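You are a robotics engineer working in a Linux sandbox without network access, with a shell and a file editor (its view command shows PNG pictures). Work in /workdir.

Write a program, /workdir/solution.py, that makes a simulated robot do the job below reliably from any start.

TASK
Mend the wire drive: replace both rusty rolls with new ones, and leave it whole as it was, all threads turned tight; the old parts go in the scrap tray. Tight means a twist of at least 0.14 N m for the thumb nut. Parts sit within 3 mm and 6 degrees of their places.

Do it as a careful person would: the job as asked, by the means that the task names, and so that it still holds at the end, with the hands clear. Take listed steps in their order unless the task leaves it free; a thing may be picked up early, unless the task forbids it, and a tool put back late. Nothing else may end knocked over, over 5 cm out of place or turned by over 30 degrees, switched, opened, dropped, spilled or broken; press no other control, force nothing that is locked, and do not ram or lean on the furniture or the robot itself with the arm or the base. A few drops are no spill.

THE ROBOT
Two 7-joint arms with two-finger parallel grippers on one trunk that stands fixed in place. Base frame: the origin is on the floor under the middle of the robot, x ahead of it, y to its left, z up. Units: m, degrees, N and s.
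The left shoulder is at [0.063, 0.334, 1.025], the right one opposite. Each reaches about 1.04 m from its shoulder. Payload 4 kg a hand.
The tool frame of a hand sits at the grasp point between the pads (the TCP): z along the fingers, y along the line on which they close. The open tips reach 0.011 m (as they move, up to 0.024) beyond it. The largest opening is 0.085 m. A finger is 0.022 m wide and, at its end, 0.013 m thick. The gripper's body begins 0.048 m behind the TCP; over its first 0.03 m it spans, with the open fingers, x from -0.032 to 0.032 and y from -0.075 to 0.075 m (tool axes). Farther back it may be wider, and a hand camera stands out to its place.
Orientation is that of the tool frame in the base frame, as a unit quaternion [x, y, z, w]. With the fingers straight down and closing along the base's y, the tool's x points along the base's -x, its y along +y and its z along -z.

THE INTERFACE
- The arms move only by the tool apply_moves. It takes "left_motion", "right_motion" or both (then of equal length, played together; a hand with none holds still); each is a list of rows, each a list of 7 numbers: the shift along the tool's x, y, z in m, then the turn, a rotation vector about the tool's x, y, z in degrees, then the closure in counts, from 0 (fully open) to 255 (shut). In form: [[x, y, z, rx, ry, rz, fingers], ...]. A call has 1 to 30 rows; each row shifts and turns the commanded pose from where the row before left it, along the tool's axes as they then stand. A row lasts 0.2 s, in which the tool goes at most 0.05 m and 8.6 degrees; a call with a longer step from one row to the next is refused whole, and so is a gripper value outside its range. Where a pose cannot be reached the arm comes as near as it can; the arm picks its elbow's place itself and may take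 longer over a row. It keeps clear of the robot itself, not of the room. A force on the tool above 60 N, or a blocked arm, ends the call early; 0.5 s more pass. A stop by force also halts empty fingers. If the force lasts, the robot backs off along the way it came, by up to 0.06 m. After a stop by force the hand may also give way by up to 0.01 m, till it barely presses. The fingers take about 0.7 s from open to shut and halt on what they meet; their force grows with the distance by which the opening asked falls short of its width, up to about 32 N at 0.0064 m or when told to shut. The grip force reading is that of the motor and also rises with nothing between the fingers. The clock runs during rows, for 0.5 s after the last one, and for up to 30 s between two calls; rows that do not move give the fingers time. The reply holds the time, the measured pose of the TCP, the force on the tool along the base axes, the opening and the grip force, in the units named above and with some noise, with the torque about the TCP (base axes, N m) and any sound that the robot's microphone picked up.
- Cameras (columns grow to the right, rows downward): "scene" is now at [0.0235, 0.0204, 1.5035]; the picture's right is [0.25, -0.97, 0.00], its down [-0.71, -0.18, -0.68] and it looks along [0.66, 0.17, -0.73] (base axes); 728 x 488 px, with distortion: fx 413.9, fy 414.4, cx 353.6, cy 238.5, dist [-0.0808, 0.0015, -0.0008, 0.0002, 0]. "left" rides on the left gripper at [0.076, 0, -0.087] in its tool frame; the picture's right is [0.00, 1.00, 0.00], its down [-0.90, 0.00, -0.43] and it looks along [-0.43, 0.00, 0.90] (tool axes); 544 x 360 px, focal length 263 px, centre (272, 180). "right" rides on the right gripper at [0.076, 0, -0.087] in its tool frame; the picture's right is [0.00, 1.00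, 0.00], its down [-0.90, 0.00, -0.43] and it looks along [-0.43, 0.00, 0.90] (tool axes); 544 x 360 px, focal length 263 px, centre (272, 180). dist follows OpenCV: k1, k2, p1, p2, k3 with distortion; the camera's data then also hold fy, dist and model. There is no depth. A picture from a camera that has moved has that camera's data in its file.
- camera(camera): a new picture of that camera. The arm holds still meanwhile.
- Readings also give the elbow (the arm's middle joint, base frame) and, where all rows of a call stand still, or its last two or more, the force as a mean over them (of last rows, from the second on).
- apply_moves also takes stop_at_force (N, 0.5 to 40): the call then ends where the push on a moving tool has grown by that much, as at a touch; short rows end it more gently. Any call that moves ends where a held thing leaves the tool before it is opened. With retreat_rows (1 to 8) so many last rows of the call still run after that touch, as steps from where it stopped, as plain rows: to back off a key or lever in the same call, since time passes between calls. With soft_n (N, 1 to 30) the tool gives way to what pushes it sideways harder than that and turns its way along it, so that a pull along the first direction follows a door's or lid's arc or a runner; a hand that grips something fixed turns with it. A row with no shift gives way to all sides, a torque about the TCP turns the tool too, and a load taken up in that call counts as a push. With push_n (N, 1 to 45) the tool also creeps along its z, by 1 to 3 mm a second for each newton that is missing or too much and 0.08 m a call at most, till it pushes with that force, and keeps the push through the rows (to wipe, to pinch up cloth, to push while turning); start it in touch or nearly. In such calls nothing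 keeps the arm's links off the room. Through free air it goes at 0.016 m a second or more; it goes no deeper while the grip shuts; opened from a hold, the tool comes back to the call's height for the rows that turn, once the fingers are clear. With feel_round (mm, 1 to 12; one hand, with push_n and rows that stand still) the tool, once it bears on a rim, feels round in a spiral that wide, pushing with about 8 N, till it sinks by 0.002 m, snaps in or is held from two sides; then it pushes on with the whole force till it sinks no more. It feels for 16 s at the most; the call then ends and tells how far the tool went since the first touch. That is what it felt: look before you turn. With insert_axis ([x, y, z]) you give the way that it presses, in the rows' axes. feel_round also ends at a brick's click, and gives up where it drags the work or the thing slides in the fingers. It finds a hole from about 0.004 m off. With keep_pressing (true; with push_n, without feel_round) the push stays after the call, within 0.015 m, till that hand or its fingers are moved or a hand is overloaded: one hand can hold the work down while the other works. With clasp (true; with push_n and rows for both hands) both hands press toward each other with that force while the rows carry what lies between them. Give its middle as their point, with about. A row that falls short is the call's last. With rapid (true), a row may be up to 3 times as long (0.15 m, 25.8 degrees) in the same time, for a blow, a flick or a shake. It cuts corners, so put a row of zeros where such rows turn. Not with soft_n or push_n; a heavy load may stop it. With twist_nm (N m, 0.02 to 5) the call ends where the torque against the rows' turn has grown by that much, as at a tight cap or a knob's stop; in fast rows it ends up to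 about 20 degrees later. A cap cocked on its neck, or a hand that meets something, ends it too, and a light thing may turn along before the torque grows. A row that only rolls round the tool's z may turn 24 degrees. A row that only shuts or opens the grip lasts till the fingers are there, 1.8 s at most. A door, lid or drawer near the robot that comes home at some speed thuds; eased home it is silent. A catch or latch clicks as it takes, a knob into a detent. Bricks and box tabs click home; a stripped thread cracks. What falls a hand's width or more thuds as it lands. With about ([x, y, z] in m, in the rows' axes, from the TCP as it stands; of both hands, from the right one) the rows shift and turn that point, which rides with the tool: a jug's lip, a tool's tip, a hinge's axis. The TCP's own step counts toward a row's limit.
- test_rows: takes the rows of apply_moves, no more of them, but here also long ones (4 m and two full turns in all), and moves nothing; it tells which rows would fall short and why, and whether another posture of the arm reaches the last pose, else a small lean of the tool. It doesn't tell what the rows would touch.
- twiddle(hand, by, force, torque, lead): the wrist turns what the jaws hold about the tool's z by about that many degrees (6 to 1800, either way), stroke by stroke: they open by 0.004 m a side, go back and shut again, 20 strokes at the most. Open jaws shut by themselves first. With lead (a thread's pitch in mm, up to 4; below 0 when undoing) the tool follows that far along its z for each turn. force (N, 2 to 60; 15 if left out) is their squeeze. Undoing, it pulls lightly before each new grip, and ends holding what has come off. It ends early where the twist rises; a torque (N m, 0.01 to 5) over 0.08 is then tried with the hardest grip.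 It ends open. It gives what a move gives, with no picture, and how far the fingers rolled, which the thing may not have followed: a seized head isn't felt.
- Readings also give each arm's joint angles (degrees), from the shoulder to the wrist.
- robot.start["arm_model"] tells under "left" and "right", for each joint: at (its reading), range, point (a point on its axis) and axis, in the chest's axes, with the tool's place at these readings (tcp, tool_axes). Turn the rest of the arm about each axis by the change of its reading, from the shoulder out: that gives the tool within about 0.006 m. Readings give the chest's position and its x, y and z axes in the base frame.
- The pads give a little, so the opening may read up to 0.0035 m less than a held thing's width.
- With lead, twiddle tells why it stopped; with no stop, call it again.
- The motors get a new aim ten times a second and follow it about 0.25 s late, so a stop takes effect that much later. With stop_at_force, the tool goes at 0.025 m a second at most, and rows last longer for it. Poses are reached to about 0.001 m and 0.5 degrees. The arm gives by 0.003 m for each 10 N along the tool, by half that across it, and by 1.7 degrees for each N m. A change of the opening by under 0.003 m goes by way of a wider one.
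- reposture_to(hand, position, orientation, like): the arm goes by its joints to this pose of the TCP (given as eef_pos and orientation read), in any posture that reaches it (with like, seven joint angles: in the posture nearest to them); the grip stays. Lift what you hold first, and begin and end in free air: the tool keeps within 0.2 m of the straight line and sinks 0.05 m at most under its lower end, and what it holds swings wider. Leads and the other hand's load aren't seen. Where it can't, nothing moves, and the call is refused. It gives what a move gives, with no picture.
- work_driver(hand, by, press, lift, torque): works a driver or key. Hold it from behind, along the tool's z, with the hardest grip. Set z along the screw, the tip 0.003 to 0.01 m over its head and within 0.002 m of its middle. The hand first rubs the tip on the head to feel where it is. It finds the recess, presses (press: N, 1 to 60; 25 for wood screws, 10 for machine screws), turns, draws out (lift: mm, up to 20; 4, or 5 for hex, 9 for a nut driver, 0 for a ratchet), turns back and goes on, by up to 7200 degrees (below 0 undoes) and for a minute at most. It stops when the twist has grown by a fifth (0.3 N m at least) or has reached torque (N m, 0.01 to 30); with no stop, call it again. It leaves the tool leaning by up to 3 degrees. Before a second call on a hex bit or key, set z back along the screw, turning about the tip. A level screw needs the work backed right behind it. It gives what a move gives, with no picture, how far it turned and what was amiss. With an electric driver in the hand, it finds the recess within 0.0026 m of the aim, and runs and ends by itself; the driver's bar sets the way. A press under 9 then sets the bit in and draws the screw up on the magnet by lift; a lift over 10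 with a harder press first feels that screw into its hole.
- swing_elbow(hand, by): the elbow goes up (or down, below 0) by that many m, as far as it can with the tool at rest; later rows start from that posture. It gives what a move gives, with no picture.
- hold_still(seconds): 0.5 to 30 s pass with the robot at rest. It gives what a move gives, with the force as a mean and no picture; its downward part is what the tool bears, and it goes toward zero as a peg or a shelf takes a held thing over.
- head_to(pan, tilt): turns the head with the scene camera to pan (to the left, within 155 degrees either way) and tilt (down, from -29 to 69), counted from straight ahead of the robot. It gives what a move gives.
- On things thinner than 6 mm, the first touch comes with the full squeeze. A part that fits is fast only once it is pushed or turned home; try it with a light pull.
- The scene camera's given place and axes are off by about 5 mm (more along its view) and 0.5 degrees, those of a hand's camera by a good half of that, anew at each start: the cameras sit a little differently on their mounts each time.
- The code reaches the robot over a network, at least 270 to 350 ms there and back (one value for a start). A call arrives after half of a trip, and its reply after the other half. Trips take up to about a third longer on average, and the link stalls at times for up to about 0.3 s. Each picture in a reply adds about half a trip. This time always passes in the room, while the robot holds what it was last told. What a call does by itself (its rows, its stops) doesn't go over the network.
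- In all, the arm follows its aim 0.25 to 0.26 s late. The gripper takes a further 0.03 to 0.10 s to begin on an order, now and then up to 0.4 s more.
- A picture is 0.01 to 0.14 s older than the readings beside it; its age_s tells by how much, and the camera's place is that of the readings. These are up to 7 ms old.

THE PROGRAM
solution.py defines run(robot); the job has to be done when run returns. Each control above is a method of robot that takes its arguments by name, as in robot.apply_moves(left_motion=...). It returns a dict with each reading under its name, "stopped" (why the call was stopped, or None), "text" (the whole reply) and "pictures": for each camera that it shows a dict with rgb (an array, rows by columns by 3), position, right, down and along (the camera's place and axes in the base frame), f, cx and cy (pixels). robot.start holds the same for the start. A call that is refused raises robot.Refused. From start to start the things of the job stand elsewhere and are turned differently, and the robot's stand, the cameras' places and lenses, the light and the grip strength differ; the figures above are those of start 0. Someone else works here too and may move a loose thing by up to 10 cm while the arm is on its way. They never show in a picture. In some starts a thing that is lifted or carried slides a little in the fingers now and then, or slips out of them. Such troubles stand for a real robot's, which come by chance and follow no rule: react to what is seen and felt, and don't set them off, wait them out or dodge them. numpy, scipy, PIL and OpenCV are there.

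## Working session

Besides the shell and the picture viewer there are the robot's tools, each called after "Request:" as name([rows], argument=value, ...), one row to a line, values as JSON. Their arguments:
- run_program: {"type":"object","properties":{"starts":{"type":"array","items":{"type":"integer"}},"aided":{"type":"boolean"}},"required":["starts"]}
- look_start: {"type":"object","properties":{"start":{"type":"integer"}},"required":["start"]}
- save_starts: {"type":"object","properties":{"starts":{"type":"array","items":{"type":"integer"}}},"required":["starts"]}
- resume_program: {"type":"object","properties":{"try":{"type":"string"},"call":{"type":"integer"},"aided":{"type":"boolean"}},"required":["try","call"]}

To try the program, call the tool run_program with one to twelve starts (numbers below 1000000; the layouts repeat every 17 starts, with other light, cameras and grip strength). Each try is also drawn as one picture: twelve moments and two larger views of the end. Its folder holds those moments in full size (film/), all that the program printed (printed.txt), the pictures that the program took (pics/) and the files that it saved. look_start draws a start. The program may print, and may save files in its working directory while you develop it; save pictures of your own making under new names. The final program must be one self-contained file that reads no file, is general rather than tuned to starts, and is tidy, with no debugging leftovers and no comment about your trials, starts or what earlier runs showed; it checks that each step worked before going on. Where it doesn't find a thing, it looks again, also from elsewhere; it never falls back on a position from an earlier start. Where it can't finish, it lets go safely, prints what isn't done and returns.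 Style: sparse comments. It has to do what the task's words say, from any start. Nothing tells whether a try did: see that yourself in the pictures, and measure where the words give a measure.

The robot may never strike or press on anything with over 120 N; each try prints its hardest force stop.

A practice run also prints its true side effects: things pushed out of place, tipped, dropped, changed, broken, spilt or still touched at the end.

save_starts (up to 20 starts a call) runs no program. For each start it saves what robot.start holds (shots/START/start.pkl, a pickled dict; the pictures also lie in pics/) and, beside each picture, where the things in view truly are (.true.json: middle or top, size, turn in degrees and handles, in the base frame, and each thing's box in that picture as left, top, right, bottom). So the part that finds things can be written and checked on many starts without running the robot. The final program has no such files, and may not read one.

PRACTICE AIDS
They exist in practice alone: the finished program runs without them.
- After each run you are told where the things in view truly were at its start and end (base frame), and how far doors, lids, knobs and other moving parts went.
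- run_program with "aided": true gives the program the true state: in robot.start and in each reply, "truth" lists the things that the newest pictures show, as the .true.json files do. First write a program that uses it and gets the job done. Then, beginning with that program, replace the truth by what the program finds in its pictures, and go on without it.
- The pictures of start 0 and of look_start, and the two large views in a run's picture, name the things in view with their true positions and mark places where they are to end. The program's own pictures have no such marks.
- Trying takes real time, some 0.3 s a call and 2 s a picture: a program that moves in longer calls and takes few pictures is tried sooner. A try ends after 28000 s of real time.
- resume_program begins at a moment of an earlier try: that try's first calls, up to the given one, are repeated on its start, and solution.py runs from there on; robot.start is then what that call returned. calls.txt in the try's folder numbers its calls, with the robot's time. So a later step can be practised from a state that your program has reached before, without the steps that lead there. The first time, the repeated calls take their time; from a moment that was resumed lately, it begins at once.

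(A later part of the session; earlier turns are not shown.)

```bash
cd /workdir && wc -l parts/*.py && cat parts/p1_vision.py parts/p2_things.py
```

```text
   92 parts/dbg.py
  274 parts/p1_vision.py
   48 parts/p2_things.py
  170 parts/p3_seeing.py
  178 parts/p4_arm.py
  449 parts/p5_work.py
  382 parts/p6_job.py
 1593 total
"""Mends the wire drive: nuts and keeper bar off, rusty rolls to the scrap tray, new rolls on, all closed tight."""
import math
from collections import namedtuple

import cv2
import numpy as np
from scipy.spatial.transform import Rotation

EX, EY, EZ = np.eye(3)
Pose = namedtuple('Pose', 'p R')


def rot(vector):
    return cv2.Rodrigues(np.asarray(vector, float))[0]


def turn(axis, degrees):
    return rot(np.asarray(axis, float) * math.radians(degrees))


def rotvec(R):
    return Rotation.from_matrix(R).as_rotvec()


def norm(v):
    return float(np.linalg.norm(v))


def unit(v):
    return np.asarray(v, float) / max(norm(v), 1e-12)


def angle(a, b):
    return math.degrees(math.atan2(norm(np.cross(a, b)), np.dot(a, b)))


def swing(a, b):
    """The smallest rotation that takes direction a to direction b."""
    axis = np.cross(a, b)
    return turn(unit(axis if norm(axis) > 1e-9 else np.cross(a, EX + 0.3 * EY)), angle(a, b))


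def place(pose, points):
    return np.asarray(points) @ pose.R.T + pose.p


def local(pose, points):
    return (np.asarray(points) - pose.p) @ pose.R


def compose(a, b):
    return Pose(place(a, b.p), a.R @ b.R)


def relative(a, b):
    return Pose(local(a, b.p), a.R.T @ b.R)


# Shapes are lists of convex parts, sized in mm. A part's contrast weighs RGB so that its inside stands out
# by 1 or more; a face (+1 or -1) marks a flat figure on that side of the thing.

Part = namedtuple('Part', 'points contrast face')
LIGHT = np.array([1, 1, 1]) / 3
BLUE = np.array([-0.5, -0.5, 1])
RED = np.array([1, -1, 0])


def prism(outline, z0, z1):
    return np.array([[x, y, z] for z in {z0, z1} for x, y in outline]) / 1000


def disc(radius, z0, z1, x=0, y=0, sides=32):
    a = np.arange(sides) * 2 * math.pi / sides
    return prism(np.c_[x + radius * np.cos(a), y + radius * np.sin(a)], z0, z1)


def box(x0, x1, y0, y1, z0, z1):
    return prism([(x0, y0), (x1, y0), (x1, y1), (x0, y1)], z0, z1)


def strip(a, b, width, z0, z1):
    a, b = np.array(a, float), np.array(b, float)
    side = unit([a[1] - b[1], b[0] - a[0]]) * width / 2
    return prism([a + side, b + side, b - side, a - side], z0, z1)


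def finger_tip(width):
    return math.sqrt(0.0575 ** 2 - (width / 2 - 0.0055) ** 2) - 0.033


def finger_boxes(width):
    """Pad, follower and coupler of both fingers, in the tool frame."""
    y, tip = width * 500, finger_tip(width) * 1000
    one = [(-11, 11, y, y + 13.5, tip - 38, tip), (-14, 14, y + 6, y + 20, tip - 45, tip - 24),
           (-16, 16, y + 6, y + 35, tip - 58, tip - 35), (-19, 19, y + 10, 77, -92, -30)]
    return one + [(x0, x1, -y1, -y0, z0, z1) for x0, x1, y0, y1, z0, z1 in one]


class Camera:
    """What is learnt about a camera: how it sits on its mount, and its colour balance."""

    def __init__(self, name):
        self.name = name
        self.mount = np.zeros(6)
        self.gain = np.ones(3)


class View:
    def __init__(self, picture, camera, tool=None, width=None):
        self.camera, self.tool = camera, tool
        rgb = np.asarray(picture['rgb'], np.float32)[:, :, :3]
        bench = rgb[(rgb[..., 1] > 1.08 * rgb[..., ::2].max(2)) & (rgb[..., 1] > 35) & (rgb[..., 1] < 245)]
        if len(bench) > 4000:
            tone = np.median(bench / bench[:, 1:2], 0) * np.percentile(bench[:, 1], 65)
            camera.gain = np.array([109, 140, 119]) / tone
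        self.rgb = cv2.GaussianBlur(rgb * camera.gain.astype(np.float32), (0, 0), 0.6)
        self.size = np.array(rgb.shape[1::-1])
        axes = np.array([picture['right'], picture['down'], picture['along']], float).T
        self.given = Pose(np.array(picture['position'], float), Rotation.from_matrix(axes).as_matrix())
        self.f = np.array([picture['f'], picture.get('fy', picture['f'])], float)
        self.centre = np.array([picture['cx'], picture['cy']], float)
        self.k = np.array(picture.get('dist', [0, 0])[:2], float)
        self.hidden = np.zeros(rgb.shape[:2], np.uint8)
        if tool is not None:
            for b in finger_boxes(width):
                self.cover(self.hidden, place(tool, box(*b)), 2)

    def pose(self, mount=None):
        mount = self.camera.mount if mount is None else mount
        return compose(self.given, Pose(mount[:3], rot(mount[3:])))

    def project(self, points, mount=None):
        q = local(self.pose(mount), points)
        xy = q[..., :2] / np.maximum(q[..., 2:], 0.005)
        r2 = np.minimum((xy ** 2).sum(-1, keepdims=True), 2)
        return xy * (1 + self.k[0] * r2 + self.k[1] * r2 ** 2) * self.f + self.centre

    def on_plane(self, pixels, z):
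        """Where the rays through these pixels meet the level plane at height z."""
        xy = seen = (np.asarray(pixels, float) - self.centre) / self.f
        for _ in range(4):
            r2 = (xy ** 2).sum(-1, keepdims=True)
            xy = seen / (1 + self.k[0] * r2 + self.k[1] * r2 ** 2)
        eye = self.pose()
        ray = np.concatenate([xy, np.ones_like(xy[..., :1])], -1) @ eye.R.T
        return eye.p + ray * (z - eye.p[2]) / np.minimum(ray[..., 2:], -0.05)

    def cover(self, mask, points, margin):
        hull = cv2.convexHull(np.round(np.clip(self.project(points), -4000, 4000)).astype(np.int32))
        cv2.fillConvexPoly(mask, hull, 1)
        if margin:
            cv2.polylines(mask, [hull], True, 1, 2 * margin)

    def sees(self, pixels, hidden=None):
        hidden = self.hidden if hidden is None else hidden
        inside = ((pixels > 2) & (pixels < self.size - 3)).all(-1)
        at = np.round(np.clip(pixels, 0, self.size - 1)).astype(int)
        return inside & (hidden[at[..., 1], at[..., 0]] == 0)

    def sample(self, pixels):
        pixels = pixels.astype(np.float32)
        return cv2.remap(self.rgb, pixels[..., 0], pixels[..., 1], cv2.INTER_LINEAR, borderMode=cv2.BORDER_REPLICATE)


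def colour(rgb, name):
    r, g, b = np.moveaxis(rgb + 4, -1, 0)
    warm, cold = np.log(r / g), np.log(b / g)
    if name == 'green':
        return (warm < -0.13) & (warm > -0.5) & (cold < -0.06) & (g > 28)
    if name == 'blue':
        return (cold > 0.13) & (cold - warm > 0.25) & (b > 35)
    if name == 'yellow':
        return (cold < -0.28) & (warm > -0.05) & (warm < 0.42) & (warm < -0.7 * cold) & (r > 50)
    if name == 'red':
        return (warm > 0.35) & (cold > -0.33 * warm) & (r > 35)
    if name == 'rust':
        return (warm > 0.12) & (cold < -0.33 * warm) & (cold > -1.5 * warm) & (r > 24) & (r < 190)
    if name in ('black', 'dark'):
        return (g < (92 if name == 'black' else 150)) & (abs(warm) < 0.13) & (abs(cold) < 0.13) | (g < 30)
    if name == 'white':
        return (g > 150) & (abs(warm) < 0.13) & (abs(cold) < 0.25)
    return (abs(warm) < 0.13) & (abs(cold) < 0.13) & (g > 45)


def blobs(view, name, least):
    """The pixels of each patch of this colour."""
    mask = (colour(view.rgb, name) & (view.hidden == 0)).astype(np.uint8)
    mask = cv2.morphologyEx(mask, cv2.MORPH_CLOSE, np.ones((3, 3), np.uint8))
    count, labels, stats, _ = cv2.connectedComponentsWithStats(mask)
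    return [np.argwhere(labels == i)[:, ::-1].astype(float) for i in range(1, count) if stats[i, 4] >= least]


def outline(shape, pose, view):
    """Points along the visible edges of a shape: their place on it, normal in the picture, contrast and part."""
    hidden = view.hidden.copy()
    eye = local(pose, view.pose().p)
    side = 1 if eye[2] > 0 else -1
    found, total = [], 0
    for index in sorted(range(len(shape)), key=lambda i: -(side * shape[i].points[:, 2]).max() - 1e-5 * abs(shape[i].face)):
        points, contrast, face = shape[index]
        if face and face * (eye[2] - points[0, 2]) < 0.2 * norm(eye):
            continue
        if contrast is not None:
            pixels = np.clip(view.project(place(pose, points)), -1500, 1500)
            a = cv2.convexHull(pixels.astype(np.float32), returnPoints=False)[:, 0]
            b = np.roll(a, -1)
            edge = pixels[b] - pixels[a]
            length = np.hypot(*edge.T) + 1e-9
            ends = np.cumsum(length)
            count = int(np.clip(ends[-1] / 2.5, 12, 160))
            along = (np.arange(count) + 0.5) * ends[-1] / count
            i = np.searchsorted(ends, along)
            t = (1 - (ends[i] - along) / length[i])[:, None]
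            spots = points[a[i]] * (1 - t) + points[b[i]] * t
            normals = edge[i][:, ::-1] * [1, -1] / length[i, None]
            keep = view.sees(view.project(place(pose, spots)), hidden)
            found.append(np.c_[spots, normals, np.tile([*contrast, index], (count, 1))][keep])
            total += count
        if not face:
            view.cover(hidden, place(pose, points), 1)
    rows = np.vstack(found) if found else np.zeros((0, 9))
    return rows[:, :3], rows[:, 3:5], rows[:, 5:8], rows[:, 8].astype(int), total


def find_edges(view, pixels, normals, contrast, radius):
    """Offset along each normal of the best edge, and its strength."""
    t = np.arange(-radius - 1.5, radius + 1.51, 0.5)
    profile = view.sample(pixels[:, None] + normals[:, None] * t[:, None])
    value = np.einsum('ntc,nc->nt', profile, contrast)
    step = value[:, :-4] - value[:, 4:]
    t = t[2:-2]
    best = 1 + np.argmax((step * (1 - 0.5 * (t / (radius + 1)) ** 2))[:, 1:-1], 1)
    rows = np.arange(len(best))
    for _ in range(2):
        best = np.clip(best + np.argmax([step[rows, best + k] for k in (-1, 0, 1)], 0) - 1, 1, len(t) - 2)
    a, b, c = (step[rows, best + k] for k in (-1, 0, 1))
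    peak = (b >= a) & (b >= c)
    return t[best] + 0.25 * (a - c) / np.minimum(a - 2 * b + c, -1e-6) * peak, np.where(peak, np.maximum(b, 0), 0)


Fit = namedtuple('Fit', 'pose score seen')


def fit(shape, start, views, spread, radii=(6, 4, 2, 2), calibrate=False, axes=np.eye(3)):
    """Moves a shape till its edges lie on those in the views. spread: how far it may be off, along and about axes."""
    camera = views[0].camera
    x = np.r_[np.zeros(6), camera.mount] if calibrate else np.zeros(6)
    sigma = np.r_[spread, [0.003] * 3, [0.006] * 3][:len(x)]
    posed = lambda x: Pose(start.p + axes @ x[:3], rot(axes @ x[3:6]) @ start.R)
    score = seen = 0
    for radius in radii:
        J, error, strength, total = [], [], [], 0
        for view in views:
            spots, normals, contrast, _, count = outline(shape, posed(x), view)
            total += count
            if len(spots):
                pixels = lambda x: view.project(place(posed(x), spots), x[6:] if calibrate else None)
                now = pixels(x)
                offset, step = find_edges(view, now, normals, contrast, radius)
                J.append(np.stack([((pixels(x + d) - now) * normals).sum(1) / 1e-5 for d in np.eye(len(x)) * 1e-5], 1))
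                error.append(offset)
                strength.append(step)
        if sum(map(len, error)) < 12:
            return Fit(start, 0, 0)
        J, error, strength = np.vstack(J), np.concatenate(error), np.minimum(np.concatenate(strength), 1)
        d = np.zeros(len(x))
        for scale in (radius, radius / 2, radius / 4, radius / 5):
            w = 2 * strength ** 2 / (1 + ((error - J @ d) / scale) ** 2) ** 2
            d = np.linalg.solve(J.T * w @ J + np.diag(sigma ** -2.0), J.T * w @ error - x / sigma ** 2)
        x = x + d
        if calibrate:
            camera.mount = x[6:].copy()
        score, seen = np.mean(strength * np.exp(-((error - J @ d) / 0.9) ** 2)), len(error) / total
    return Fit(posed(x), float(score), seen)
# The drive and its parts. The bench frame lies on the table between the studs: x to the rear, y to the left.

WARM = np.array([1, 0, -1])
STUDS = (0.036, -0.036)
PLATE, GEAR, SHAFT, STUD_TIP = 0.054, 0.063, 0.083, 0.092

HOUSING = [Part(box(-40, 84, -95, 95, 48, 53.5), RED / 14, 0), Part(box(86, 135, -83, 65, 20, 53.6), None, 0)]
for s in (1, -1):
    HOUSING += [Part(disc(4.6, 77.1, 77.1, 71.2, 42.2 * s, 12), -LIGHT / 40, 1),
                Part(disc(15, 64, 76, 71.2, 42.2 * s), None, 0),
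                Part(disc(7, 60, 72, 45, 81 * s), None, 0),
                Part(strip((44.7, 80.4 * s), (74.8, 45 * s), 10.8, 60, 63.4), RED / 40, 0),
                Part(box(13, 29, 60 * s, 108 * s, 58, 77), None, 0)]

# Footprints in mm with their heights.
SOLIDS = [(-40, 84, -95, 95, 54), (84, 136, -85, 67, 64), (55, 88, -59, 59, 78), (37, 76, 45, 89, 71),
          (37, 76, -89, -45, 71), (17, 27, -13, 13, 72), (17, 25, 60, 106, 73), (17, 25, -106, -60, 73),
          (13, 29, 80, 96, 77), (13, 29, -96, -80, 77), (10, 34, 85, 115, 7), (10, 34, -115, -85, 7)]

# radius and half: half sizes across and along the axis; seat: height of the middle when mounted.
Kind = namedtuple('Kind', 'name colour shape radius half seat')
NUT = Kind('thumb nut', 'dark',
           [Part(disc(12.5, -2.3, 8.7), -LIGHT / 25, 0), Part(disc(3.4, 8.9, 8.9), -LIGHT / 12, 1),
            Part(disc(7, -9, -3), -BLUE / 15, 0), Part(disc(3.4, -9, -9), -LIGHT / 20, -1)], 0.013, 0.009, 0.093)
BAR = Kind('keeper bar', 'yellow',
           [Part(box(-48, 48, -10, 10, -4, 4), -BLUE / 35, 0), Part(box(-48, 48, -10, 10, 4, 4), -BLUE / 35, 1)]
           + [Part(disc(5.7, 4, 4, x), -EX / 30, 1) for x in (-36, 36)], 0.01, 0.004, 0.079)
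NEW = Kind('new roll', 'blue',
           [Part(disc(20, -6, 6), None, 0), Part(disc(17, 6, 6), BLUE / 20, 1), Part(disc(10.6, 6, 6), -BLUE / 20, 1),
            Part(disc(6, 6, 6), -LIGHT / 25, 1)], 0.02, 0.006, 0.069)
RUSTY = Kind('rusty roll', 'rust',
             [Part(disc(19.9, -6, 6), -LIGHT / 20, 0), Part(disc(17, 6, 6), -WARM / 7, 1),
              Part(disc(10.6, 6, 6), WARM / 7, 1), Part(disc(6, 6, 6), -LIGHT / 15, 1)], 0.02, 0.006, 0.069)
TRAY = [Part(np.vstack([disc(7, 0, 30, 58 * a, 48 * b, 16) for a in (1, -1) for b in (1, -1)]), RED / 25, 0)]


def shifted(shape, pose):
    return [Part(place(pose, points), contrast, face) for points, contrast, face in shape]


def seat(kind, y):
    """Where a part sits when mounted, in the bench frame."""
    return Pose(np.array([0, y, kind.seat]), turn(EZ, 90))


WORN_DRIVE = HOUSING + [Part(box(-10.1, 10.1, -48.5, 48.5, 79, 83), -BLUE / 40, 0)]
for y in STUDS:
    WORN_DRIVE += shifted(NUT.shape[:1], seat(NUT, y)) + [Part(disc(19.8, 63, 75, 0, y * 1000), RED / 14, 0)]
```

```bash
cd /workdir && cat parts/p3_seeing.py parts/p4_arm.py
```

```text
def find_drive(view):
    """The bench frame as one view shows it, or None."""
    marks = {'yellow': [(0, y, 82) for y in (-16, 0, 16)],
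             'dark': [(0, y, 99) for y in (-36, 36)],
             'red': [(x, y * s, 63) for x, y in ((53, 70), (58, 64)) for s in (1, -1)],
             'grey': [(x, y * s, 54) for x, y in ((-30, 82), (-10, 82), (-31, 0), (52, 12), (74, 82)) for s in (1, -1)],
             'green': [(x, y * s, 0) for x, y in ((-85, 20), (-85, 90), (-20, 135), (60, 140)) for s in (1, -1)]}
    masks = {name: cv2.GaussianBlur(colour(view.rgb, name).astype(np.float32), (0, 0), 1.2) for name in marks}
    turns = np.array([turn(EZ, a) for a in range(0, 360, 5)])
    guesses = []
    for blob in sorted(blobs(view, 'yellow', 25), key=len)[-25:]:
        heights = np.arange(0.6, min(1.0, view.pose().p[2] - 0.15), 0.015)
        origins = np.array([view.on_plane(blob.mean(0), z + 0.081) - EZ * 0.081 for z in heights])
        score = 1
        for name, points in marks.items():
            pixels = view.project(origins[:, None, None] + np.einsum('aij,nj->ani', turns, np.array(points) / 1000))
            at = np.round(np.clip(pixels, 0, view.size - 1)).astype(int)
            score = score * (0.1 + (masks[name][at[..., 1], at[..., 0]] * view.sees(pixels)).mean(-1))
        for z in np.argsort(-score.max(1))[:2]:
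            guesses.append((score[z].max(), Pose(origins[z], turns[score[z].argmax()])))
    guesses = [pose for score, pose in sorted(guesses, key=lambda g: -g[0])[:4] if score > 0.04]
    fits = [fit(WORN_DRIVE, pose, [view], [0.03, 0.03, 0.03, 1e-4, 1e-4, 0.1], (6, 5, 4, 3, 2, 2)) for pose in guesses]
    best = max(fits, key=lambda f: f.score * f.seen, default=None)
    return best.pose if best and best.score > 0.35 else None


class Bench:
    """The bench frame, with a grid over the table for maps of what stands on it."""
    CELL = 0.002
    CORNER = np.array([-0.32, -0.52])

    def __init__(self, pose):
        self.pose = pose
        self.z = pose.p[2]
        self.xy = np.stack(np.meshgrid(np.arange(300), np.arange(500), indexing='ij'), -1) * self.CELL + self.CORNER
        self.drive = np.zeros(self.xy.shape[:2], np.float32)
        for x0, x1, y0, y1, height in SOLIDS:
            self.paint(self.drive, place(pose, box(x0, x1, y0, y1, 0, 0)), height / 1000)
        for y in STUDS:
            for radius, height in ((17, GEAR), (5, STUD_TIP)):
                self.paint(self.drive, place(pose, disc(radius, 0, 0, 0, y * 1000)), height)

    def point(self, x, y, z=0.0):
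        return place(self.pose, [x, y, z])

    def points(self, z):
        return place(self.pose, np.dstack([self.xy, np.full(self.drive.shape, z)]))

    def cells(self, points):
        at = np.round((local(self.pose, points)[..., :2] - self.CORNER) / self.CELL).astype(int)
        return np.clip(at, 0, np.array(self.drive.shape) - 1)

    def read(self, grid, points):
        at = self.cells(points)
        return grid[at[..., 0], at[..., 1]]

    def footprint(self, points):
        mask = np.zeros(self.drive.shape, np.uint8)
        cv2.fillConvexPoly(mask, cv2.convexHull(self.cells(points)[:, ::-1].astype(np.int32)), 1)
        return mask > 0

    def paint(self, grid, points, height):
        inside = self.footprint(points)
        grid[inside] = np.maximum(grid[inside], height)

    def flatten(self, view, z, hidden=None):
        """The view laid onto the grid at a height, and the cells that it shows."""
        pixels = view.project(self.points(z))
        return view.sample(pixels), view.sees(pixels, hidden)

    def ground(self, views, ignore=()):
        """Likely height of each cell, judged by its colour; nan where no view shows it."""
        heights = np.full(self.drive.shape, np.nan, np.float32)
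        for view in views:
            hidden = view.hidden.copy()
            for points in [place(self.pose, box(*s[:4], 0, s[4])) for s in SOLIDS] + list(ignore):
                view.cover(hidden, points, 2)
            rgb, shown = self.flatten(view, 0, hidden)
            guess = np.select([colour(rgb, name) for name in ('green', 'white', 'blue', 'red')], [0, 0.012, 0.014, 0.03], 0.05)
            heights = np.fmin(heights, np.where(shown, guess, np.nan).astype(np.float32))
        known = np.nan_to_num(heights, nan=0.05)
        return np.where(np.isnan(heights), np.nan, np.minimum(known, np.maximum(shrink_thin(known, 5), 0.014)))

    def candidates(self, kind, view):
        """Rough poses of all that looks like a thing of this kind."""
        found = []
        for level in (0, PLATE):
            z = level + 2 * kind.half
            rgb, shown = self.flatten(view, z)
            masks = [(colour(rgb, name) & shown).astype(np.float32) for name in [kind.colour] + ['black'] * (kind is NUT)]
            yaws = np.arange(0, 180, 10) if kind is BAR else [0]
            scores = np.array([[match(mask, shown, kind, yaw) for yaw in yaws] for mask in masks]).max(0)
            score = scores.max(0) * ((grow(self.drive, 9) >= PLATE) if level else (self.drive < PLATE))
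            for _ in range(4):
                i, j = np.unravel_index(score.argmax(), score.shape)
                if score[i, j] < 0.3:
                    break
                R = self.pose.R @ turn(EZ, yaws[scores[:, i, j].argmax()])
                found.append(Pose(self.point(*self.xy[i, j], z - kind.half), R))
                score[np.hypot(*(self.xy - self.xy[i, j]).T).T < (0.05 if kind is BAR else 1.6 * kind.radius)] = 0
        return found

    def find_tray(self, views):
        fits = []
        for view in views:
            rgb, shown = self.flatten(view, 0.02)
            mask = (colour(rgb, 'red') & shown & (self.drive == 0)).astype(np.uint8)
            count, labels, stats, _ = cv2.connectedComponentsWithStats(shrink_thin(mask, 3))
            if count < 2 or stats[1:, 4].max() < 1000:
                continue
            centre, _, yaw = cv2.minAreaRect(self.xy[labels == 1 + stats[1:, 4].argmax()].astype(np.float32))
            fits += [fit(TRAY, Pose(self.point(*centre), self.pose.R @ turn(EZ, yaw + a)), views,
                         [0.03, 0.03, 1e-4, 1e-4, 1e-4, 0.3], (16, 12, 8, 5, 3, 2)) for a in (0, 90)]
        best = max(fits, key=lambda f: f.score, default=None)
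        return best.pose if best and best.score > 0.4 and best.seen > 0.4 else None


def grow(grid, cells):
    return cv2.dilate(grid, cv2.getStructuringElement(cv2.MORPH_ELLIPSE, (cells, cells)))


def shrink_thin(grid, cells):
    return cv2.morphologyEx(grid, cv2.MORPH_OPEN, cv2.getStructuringElement(cv2.MORPH_ELLIPSE, (cells, cells)))


def match(mask, shown, kind, yaw):
    """For each cell: how much of a thing's face there has its colour, less how much of its surroundings has."""
    span = 30 if kind is BAR else 15
    x, y = np.mgrid[-span:span + 1, -span:span + 1] * 2.0
    if kind is BAR:
        c, s = math.cos(math.radians(yaw)), math.sin(math.radians(yaw))
        out = np.maximum(abs(c * x + s * y) - 48, abs(c * y - s * x) - 10)
    else:
        out = np.hypot(x, y) - kind.radius * 1000
    face = (out < -4) & (out > -9) if kind is NEW else (out < -1) & (out > -13)
    means = []
    for region in (face, (out > 3) & (out < 9)):
        kernel = (region / region.sum()).astype(np.float32)
        means.append(cv2.filter2D(mask, -1, kernel) / np.maximum(cv2.filter2D(shown.astype(np.float32), -1, kernel), 0.6))
    return means[0] - means[1]


def tilt_of(pose):
    return angle(pose.R[:, 2], EZ)


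def filled(kind, pose, views):
    """The share of a thing's face that has its colour."""
    if kind is BAR:
        face = box(-20, 20, -6, 6, 4, 4)
    else:
        face = disc(9, 2, 2, sides=12) if kind is NUT else disc(13.8 if kind is NEW else 18.3, 6, 6, sides=12)
    hits = []
    for view in views:
        pixels = view.project(place(pose, face))
        hits += list(colour(view.sample(pixels[None]), kind.colour)[0][view.sees(pixels)])
    return np.mean(hits) if hits else 0


def examine(kind, guess, views, thorough=False):
    """The pose of a thing near a guess. Thorough: also tried from all the ways it might lie."""
    starts = [guess]
    if thorough:
        leans = (40, 90, 135) if kind is NUT else (30,)
        starts += [Pose(guess.p, turn(turn(EZ, a) @ EX, lean) @ swing(guess.R[:, 2], EZ) @ guess.R)
                   for lean in leans for a in range(0, 360, 60)]
        starts += [Pose(guess.p, turn(EX, a)) for a in (0, 180) if kind is NUT]
    fits = [fit(kind.shape, start, views, [0.01, 0.01, 0.01, 0.3, 0.3, 0.3], (8, 6, 4, 3, 2, 2)) for start in starts]
    best = max(fits, key=lambda f: f.score)
    return best._replace(score=best.score * min(1, 0.3 + 1.4 * filled(kind, best.pose, views)) * min(1, best.seen / 0.3))
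    """A step did not work out and is to be tried anew."""


class Failure(Exception):
    """The job cannot go on."""


def raised(pose, height):
    return Pose(pose.p + EZ * height, pose.R)


def downward(yaw, lean=0):
    return turn(EZ, yaw) @ np.diag([-1.0, 1, -1]) @ turn(EY, lean)


def lattice(bounds, spacing):
    """Points over the surface of a box."""
    low, high = np.array(bounds[::2]), np.array(bounds[1::2])
    axes = [np.linspace(a, b, math.ceil((b - a) / spacing) + 1) for a, b in zip(low, high)]
    points = np.stack(np.meshgrid(*axes), -1).reshape(-1, 3)
    return points[(np.isclose(points, low) | np.isclose(points, high)).any(1)] / 1000


HAND = np.vstack([lattice(b, 13) for b in ((-32, 32, -42, 42, -97, -48), (-40, 40, -40, 40, -190, -97),
                                          (-58, -32, -19, 19, -120, -82), (38, 98, -22, 22, -115, -80),
                                          (38, 85, -45, 45, -175, -125))])
HAND_CAMERA = np.array([0.076, 0, -0.087])
LINE_OF_SIGHT = unit([-0.25, 0, 0.97])
STILL = [0] * 6


def gripper_points(*widths):
    """Points on the pads, and on all the rest of the hand, over these openings."""
    boxes = [finger_boxes(w) for w in widths]
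    pads = [lattice(b[i], 5.5) for b in boxes for i in (0, 4)]
    links = [lattice(b[i], 10) for b in boxes[:1] for i in (1, 2, 3, 5, 6, 7)]
    return np.vstack(pads), np.vstack(links + [HAND])


class Arm:
    def __init__(self, robot, side, readings):
        self.robot, self.side, self.readings = robot, side, readings
        model = robot.start['arm_model'][side]
        chest = Pose(np.array(readings['chest position']), np.array(readings['chest axes']).T)
        self.home, self.limits = np.array(model['at']), np.array(model['range'])
        self.pivots = place(chest, model['point'])
        self.axes = np.array([unit(chest.R @ a) for a in model['axis']])
        self.home_tool = compose(chest, Pose(np.array(model['tcp']), np.array(model['tool_axes']).T))
        self.shoulder = self.pivots[1]
        # The last joint is counted about the tool's z on both arms.
        self.sense = np.sign(self.axes[6] @ self.home_tool.R[:, 2])
        self.axes[6] *= self.sense
        self.home[6] *= self.sense
        self.camera = Camera(side)
        self.calibrated = False
        self.closure = 0
        self.held = None

    def reading(self, name):
        return np.array(self.readings[f'{self.side}_{name}'], float)

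    @property
    def pose(self):
        return Pose(self.reading('eef_pos'), Rotation.from_quat(self.reading('orientation')).as_matrix())

    @property
    def width(self):
        return float(self.reading('grip_width'))

    @property
    def wrist(self):
        return self.sense * self.reading('joint angles')[6]

    def distance(self, point):
        return norm((point - self.shoulder)[:2])

    def forward(self, joints):
        link, pivots, axes = Pose(np.zeros(3), np.eye(3)), [], []
        for pivot, axis, by in zip(self.pivots, self.axes, joints - self.home):
            pivots.append(place(link, pivot))
            axes.append(link.R @ axis)
            R = turn(axis, by)
            link = compose(link, Pose(pivot - R @ pivot, R))
        return compose(link, self.home_tool), np.array(pivots), np.array(axes)

    def solve(self, goal):
        """Joint angles for a tool pose with the elbow up, and by how much they miss it."""
        dx, dy, _ = goal.p - 0.3 * goal.R[:, 2] - self.shoulder
        joints = np.array([math.degrees(math.atan2(dy, dx)) * self.axes[0, 2], 45, 0, 70, 0, 65, 0])
        for _ in range(25):
            tool, pivots, axes = self.forward(joints)
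            error = np.r_[goal.p - tool.p, 0.3 * rotvec(goal.R @ tool.R.T), -0.05 * math.radians(joints[2])]
            if norm(error) < 3e-4:
                break
            J = np.vstack([np.cross(axes, tool.p - pivots).T, 0.3 * axes.T, 0.05 * np.eye(7)[2]])
            step = np.linalg.solve(J.T @ J + 1e-4 * np.eye(7), J.T @ error)
            joints = joints + np.degrees(step / max(1, abs(step[:6]).max() / 0.5))
            joints[:6] = np.clip(joints[:6], self.limits[:6, 0] + 4, self.limits[:6, 1] - 4)
            joints[6] = (joints[6] + 180) % 360 - 180
        return joints, norm(error[:6])

    def call(self, name, **arguments):
        reply = getattr(self.robot, name)(**arguments)
        self.readings.update(reply)
        if self.held and self.width < self.held.width - 0.004:
            thing, self.held = self.held, None
            thing.pose, thing.stud = compose(self.pose, thing.grip), None
            raise Again(f'the {thing.kind.name} slipped out')
        return reply

    def send(self, steps, **options):
        """Plays steps of six numbers with the fingers as last set; tells whether they were cut short."""
        rows = [[*map(float, step), self.closure] for step in steps]
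        for i in range(0, len(rows), 30):
            if self.call('apply_moves', **{self.side + '_motion': rows[i:i + 30]}, **options)['stopped']:
                return True
        return False

    def steps(self, poses):
        steps, last = [], self.pose
        for pose in poses:
            shift, spin = local(last, pose.p), np.degrees(rotvec(last.R.T @ pose.R))
            count = max(1, math.ceil(norm(shift) / 0.035), math.ceil(norm(spin) / 8.3))
            steps += [[*turn(spin, i / count).T @ shift / count, *spin / count] for i in range(count)]
            last = pose
        return steps

    def path(self, goal):
        """Poses from here to the goal, with the wrist going the way that stays within its range."""
        start = self.pose
        lean = rotvec(swing(start.R[:, 2], goal.R[:, 2]))
        rest = (rot(lean) @ start.R).T @ goal.R
        roll = math.degrees(math.atan2(rest[1, 0], rest[0, 0]))
        here = self.wrist + (self.solve(start)[0][6] - self.wrist + 180) % 360 - 180
        roll += 360 * round((self.solve(goal)[0][6] - here - roll) / 360)
        count = math.ceil(max(1, norm(goal.p - start.p) / 0.025, math.hypot(roll, math.degrees(norm(lean))) / 8))
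        return [Pose(start.p + t * (goal.p - start.p), rot(lean * t) @ start.R @ turn(EZ, roll * t))
                for t in np.arange(1, count + 1) / count]

    def move(self, goal, **options):
        return self.send(self.steps([goal]), **options)

    def shift(self, by, **options):
        return self.move(Pose(self.pose.p + by, self.pose.R), **options)

    def nudge(self, goal, gain):
        now = self.pose
        return self.steps([Pose(now.p + gain * (goal.p - now.p), now.R @ rot(gain * rotvec(now.R.T @ goal.R)))])

    def settle(self, goal, within=0.0004):
        for gain in (1, 0.8, 0.8, 0.7, 0.7):
            error = goal.p - self.pose.p
            if norm(error[:2]) < within and abs(error[2]) < 0.0015:
                break
            if self.send(self.nudge(goal, gain), stop_at_force=6):
                break

    def roll(self, degrees, sink=0.0, pace=22.5):
        count = max(1, math.ceil(abs(degrees) / pace))
        return [[0, 0, sink / count, 0, 0, degrees / count]] * count

    def set_fingers(self, width):
        self.closure = int(np.clip(round(255 * (1 - width / 0.0852)), 0, 255))

    def fingers(self, width):
        if width:
            self.held = None
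        self.set_fingers(width)
        self.send([STILL])

    def twist(self, samples):
        """The torque that the hand keeps up about the tool's z, at rest."""
        values = []
        for _ in range(samples):
            self.send([STILL] * 2)
            values.append(-self.reading('ft_torque') @ self.pose.R[:, 2])
        return np.mean(values)
```

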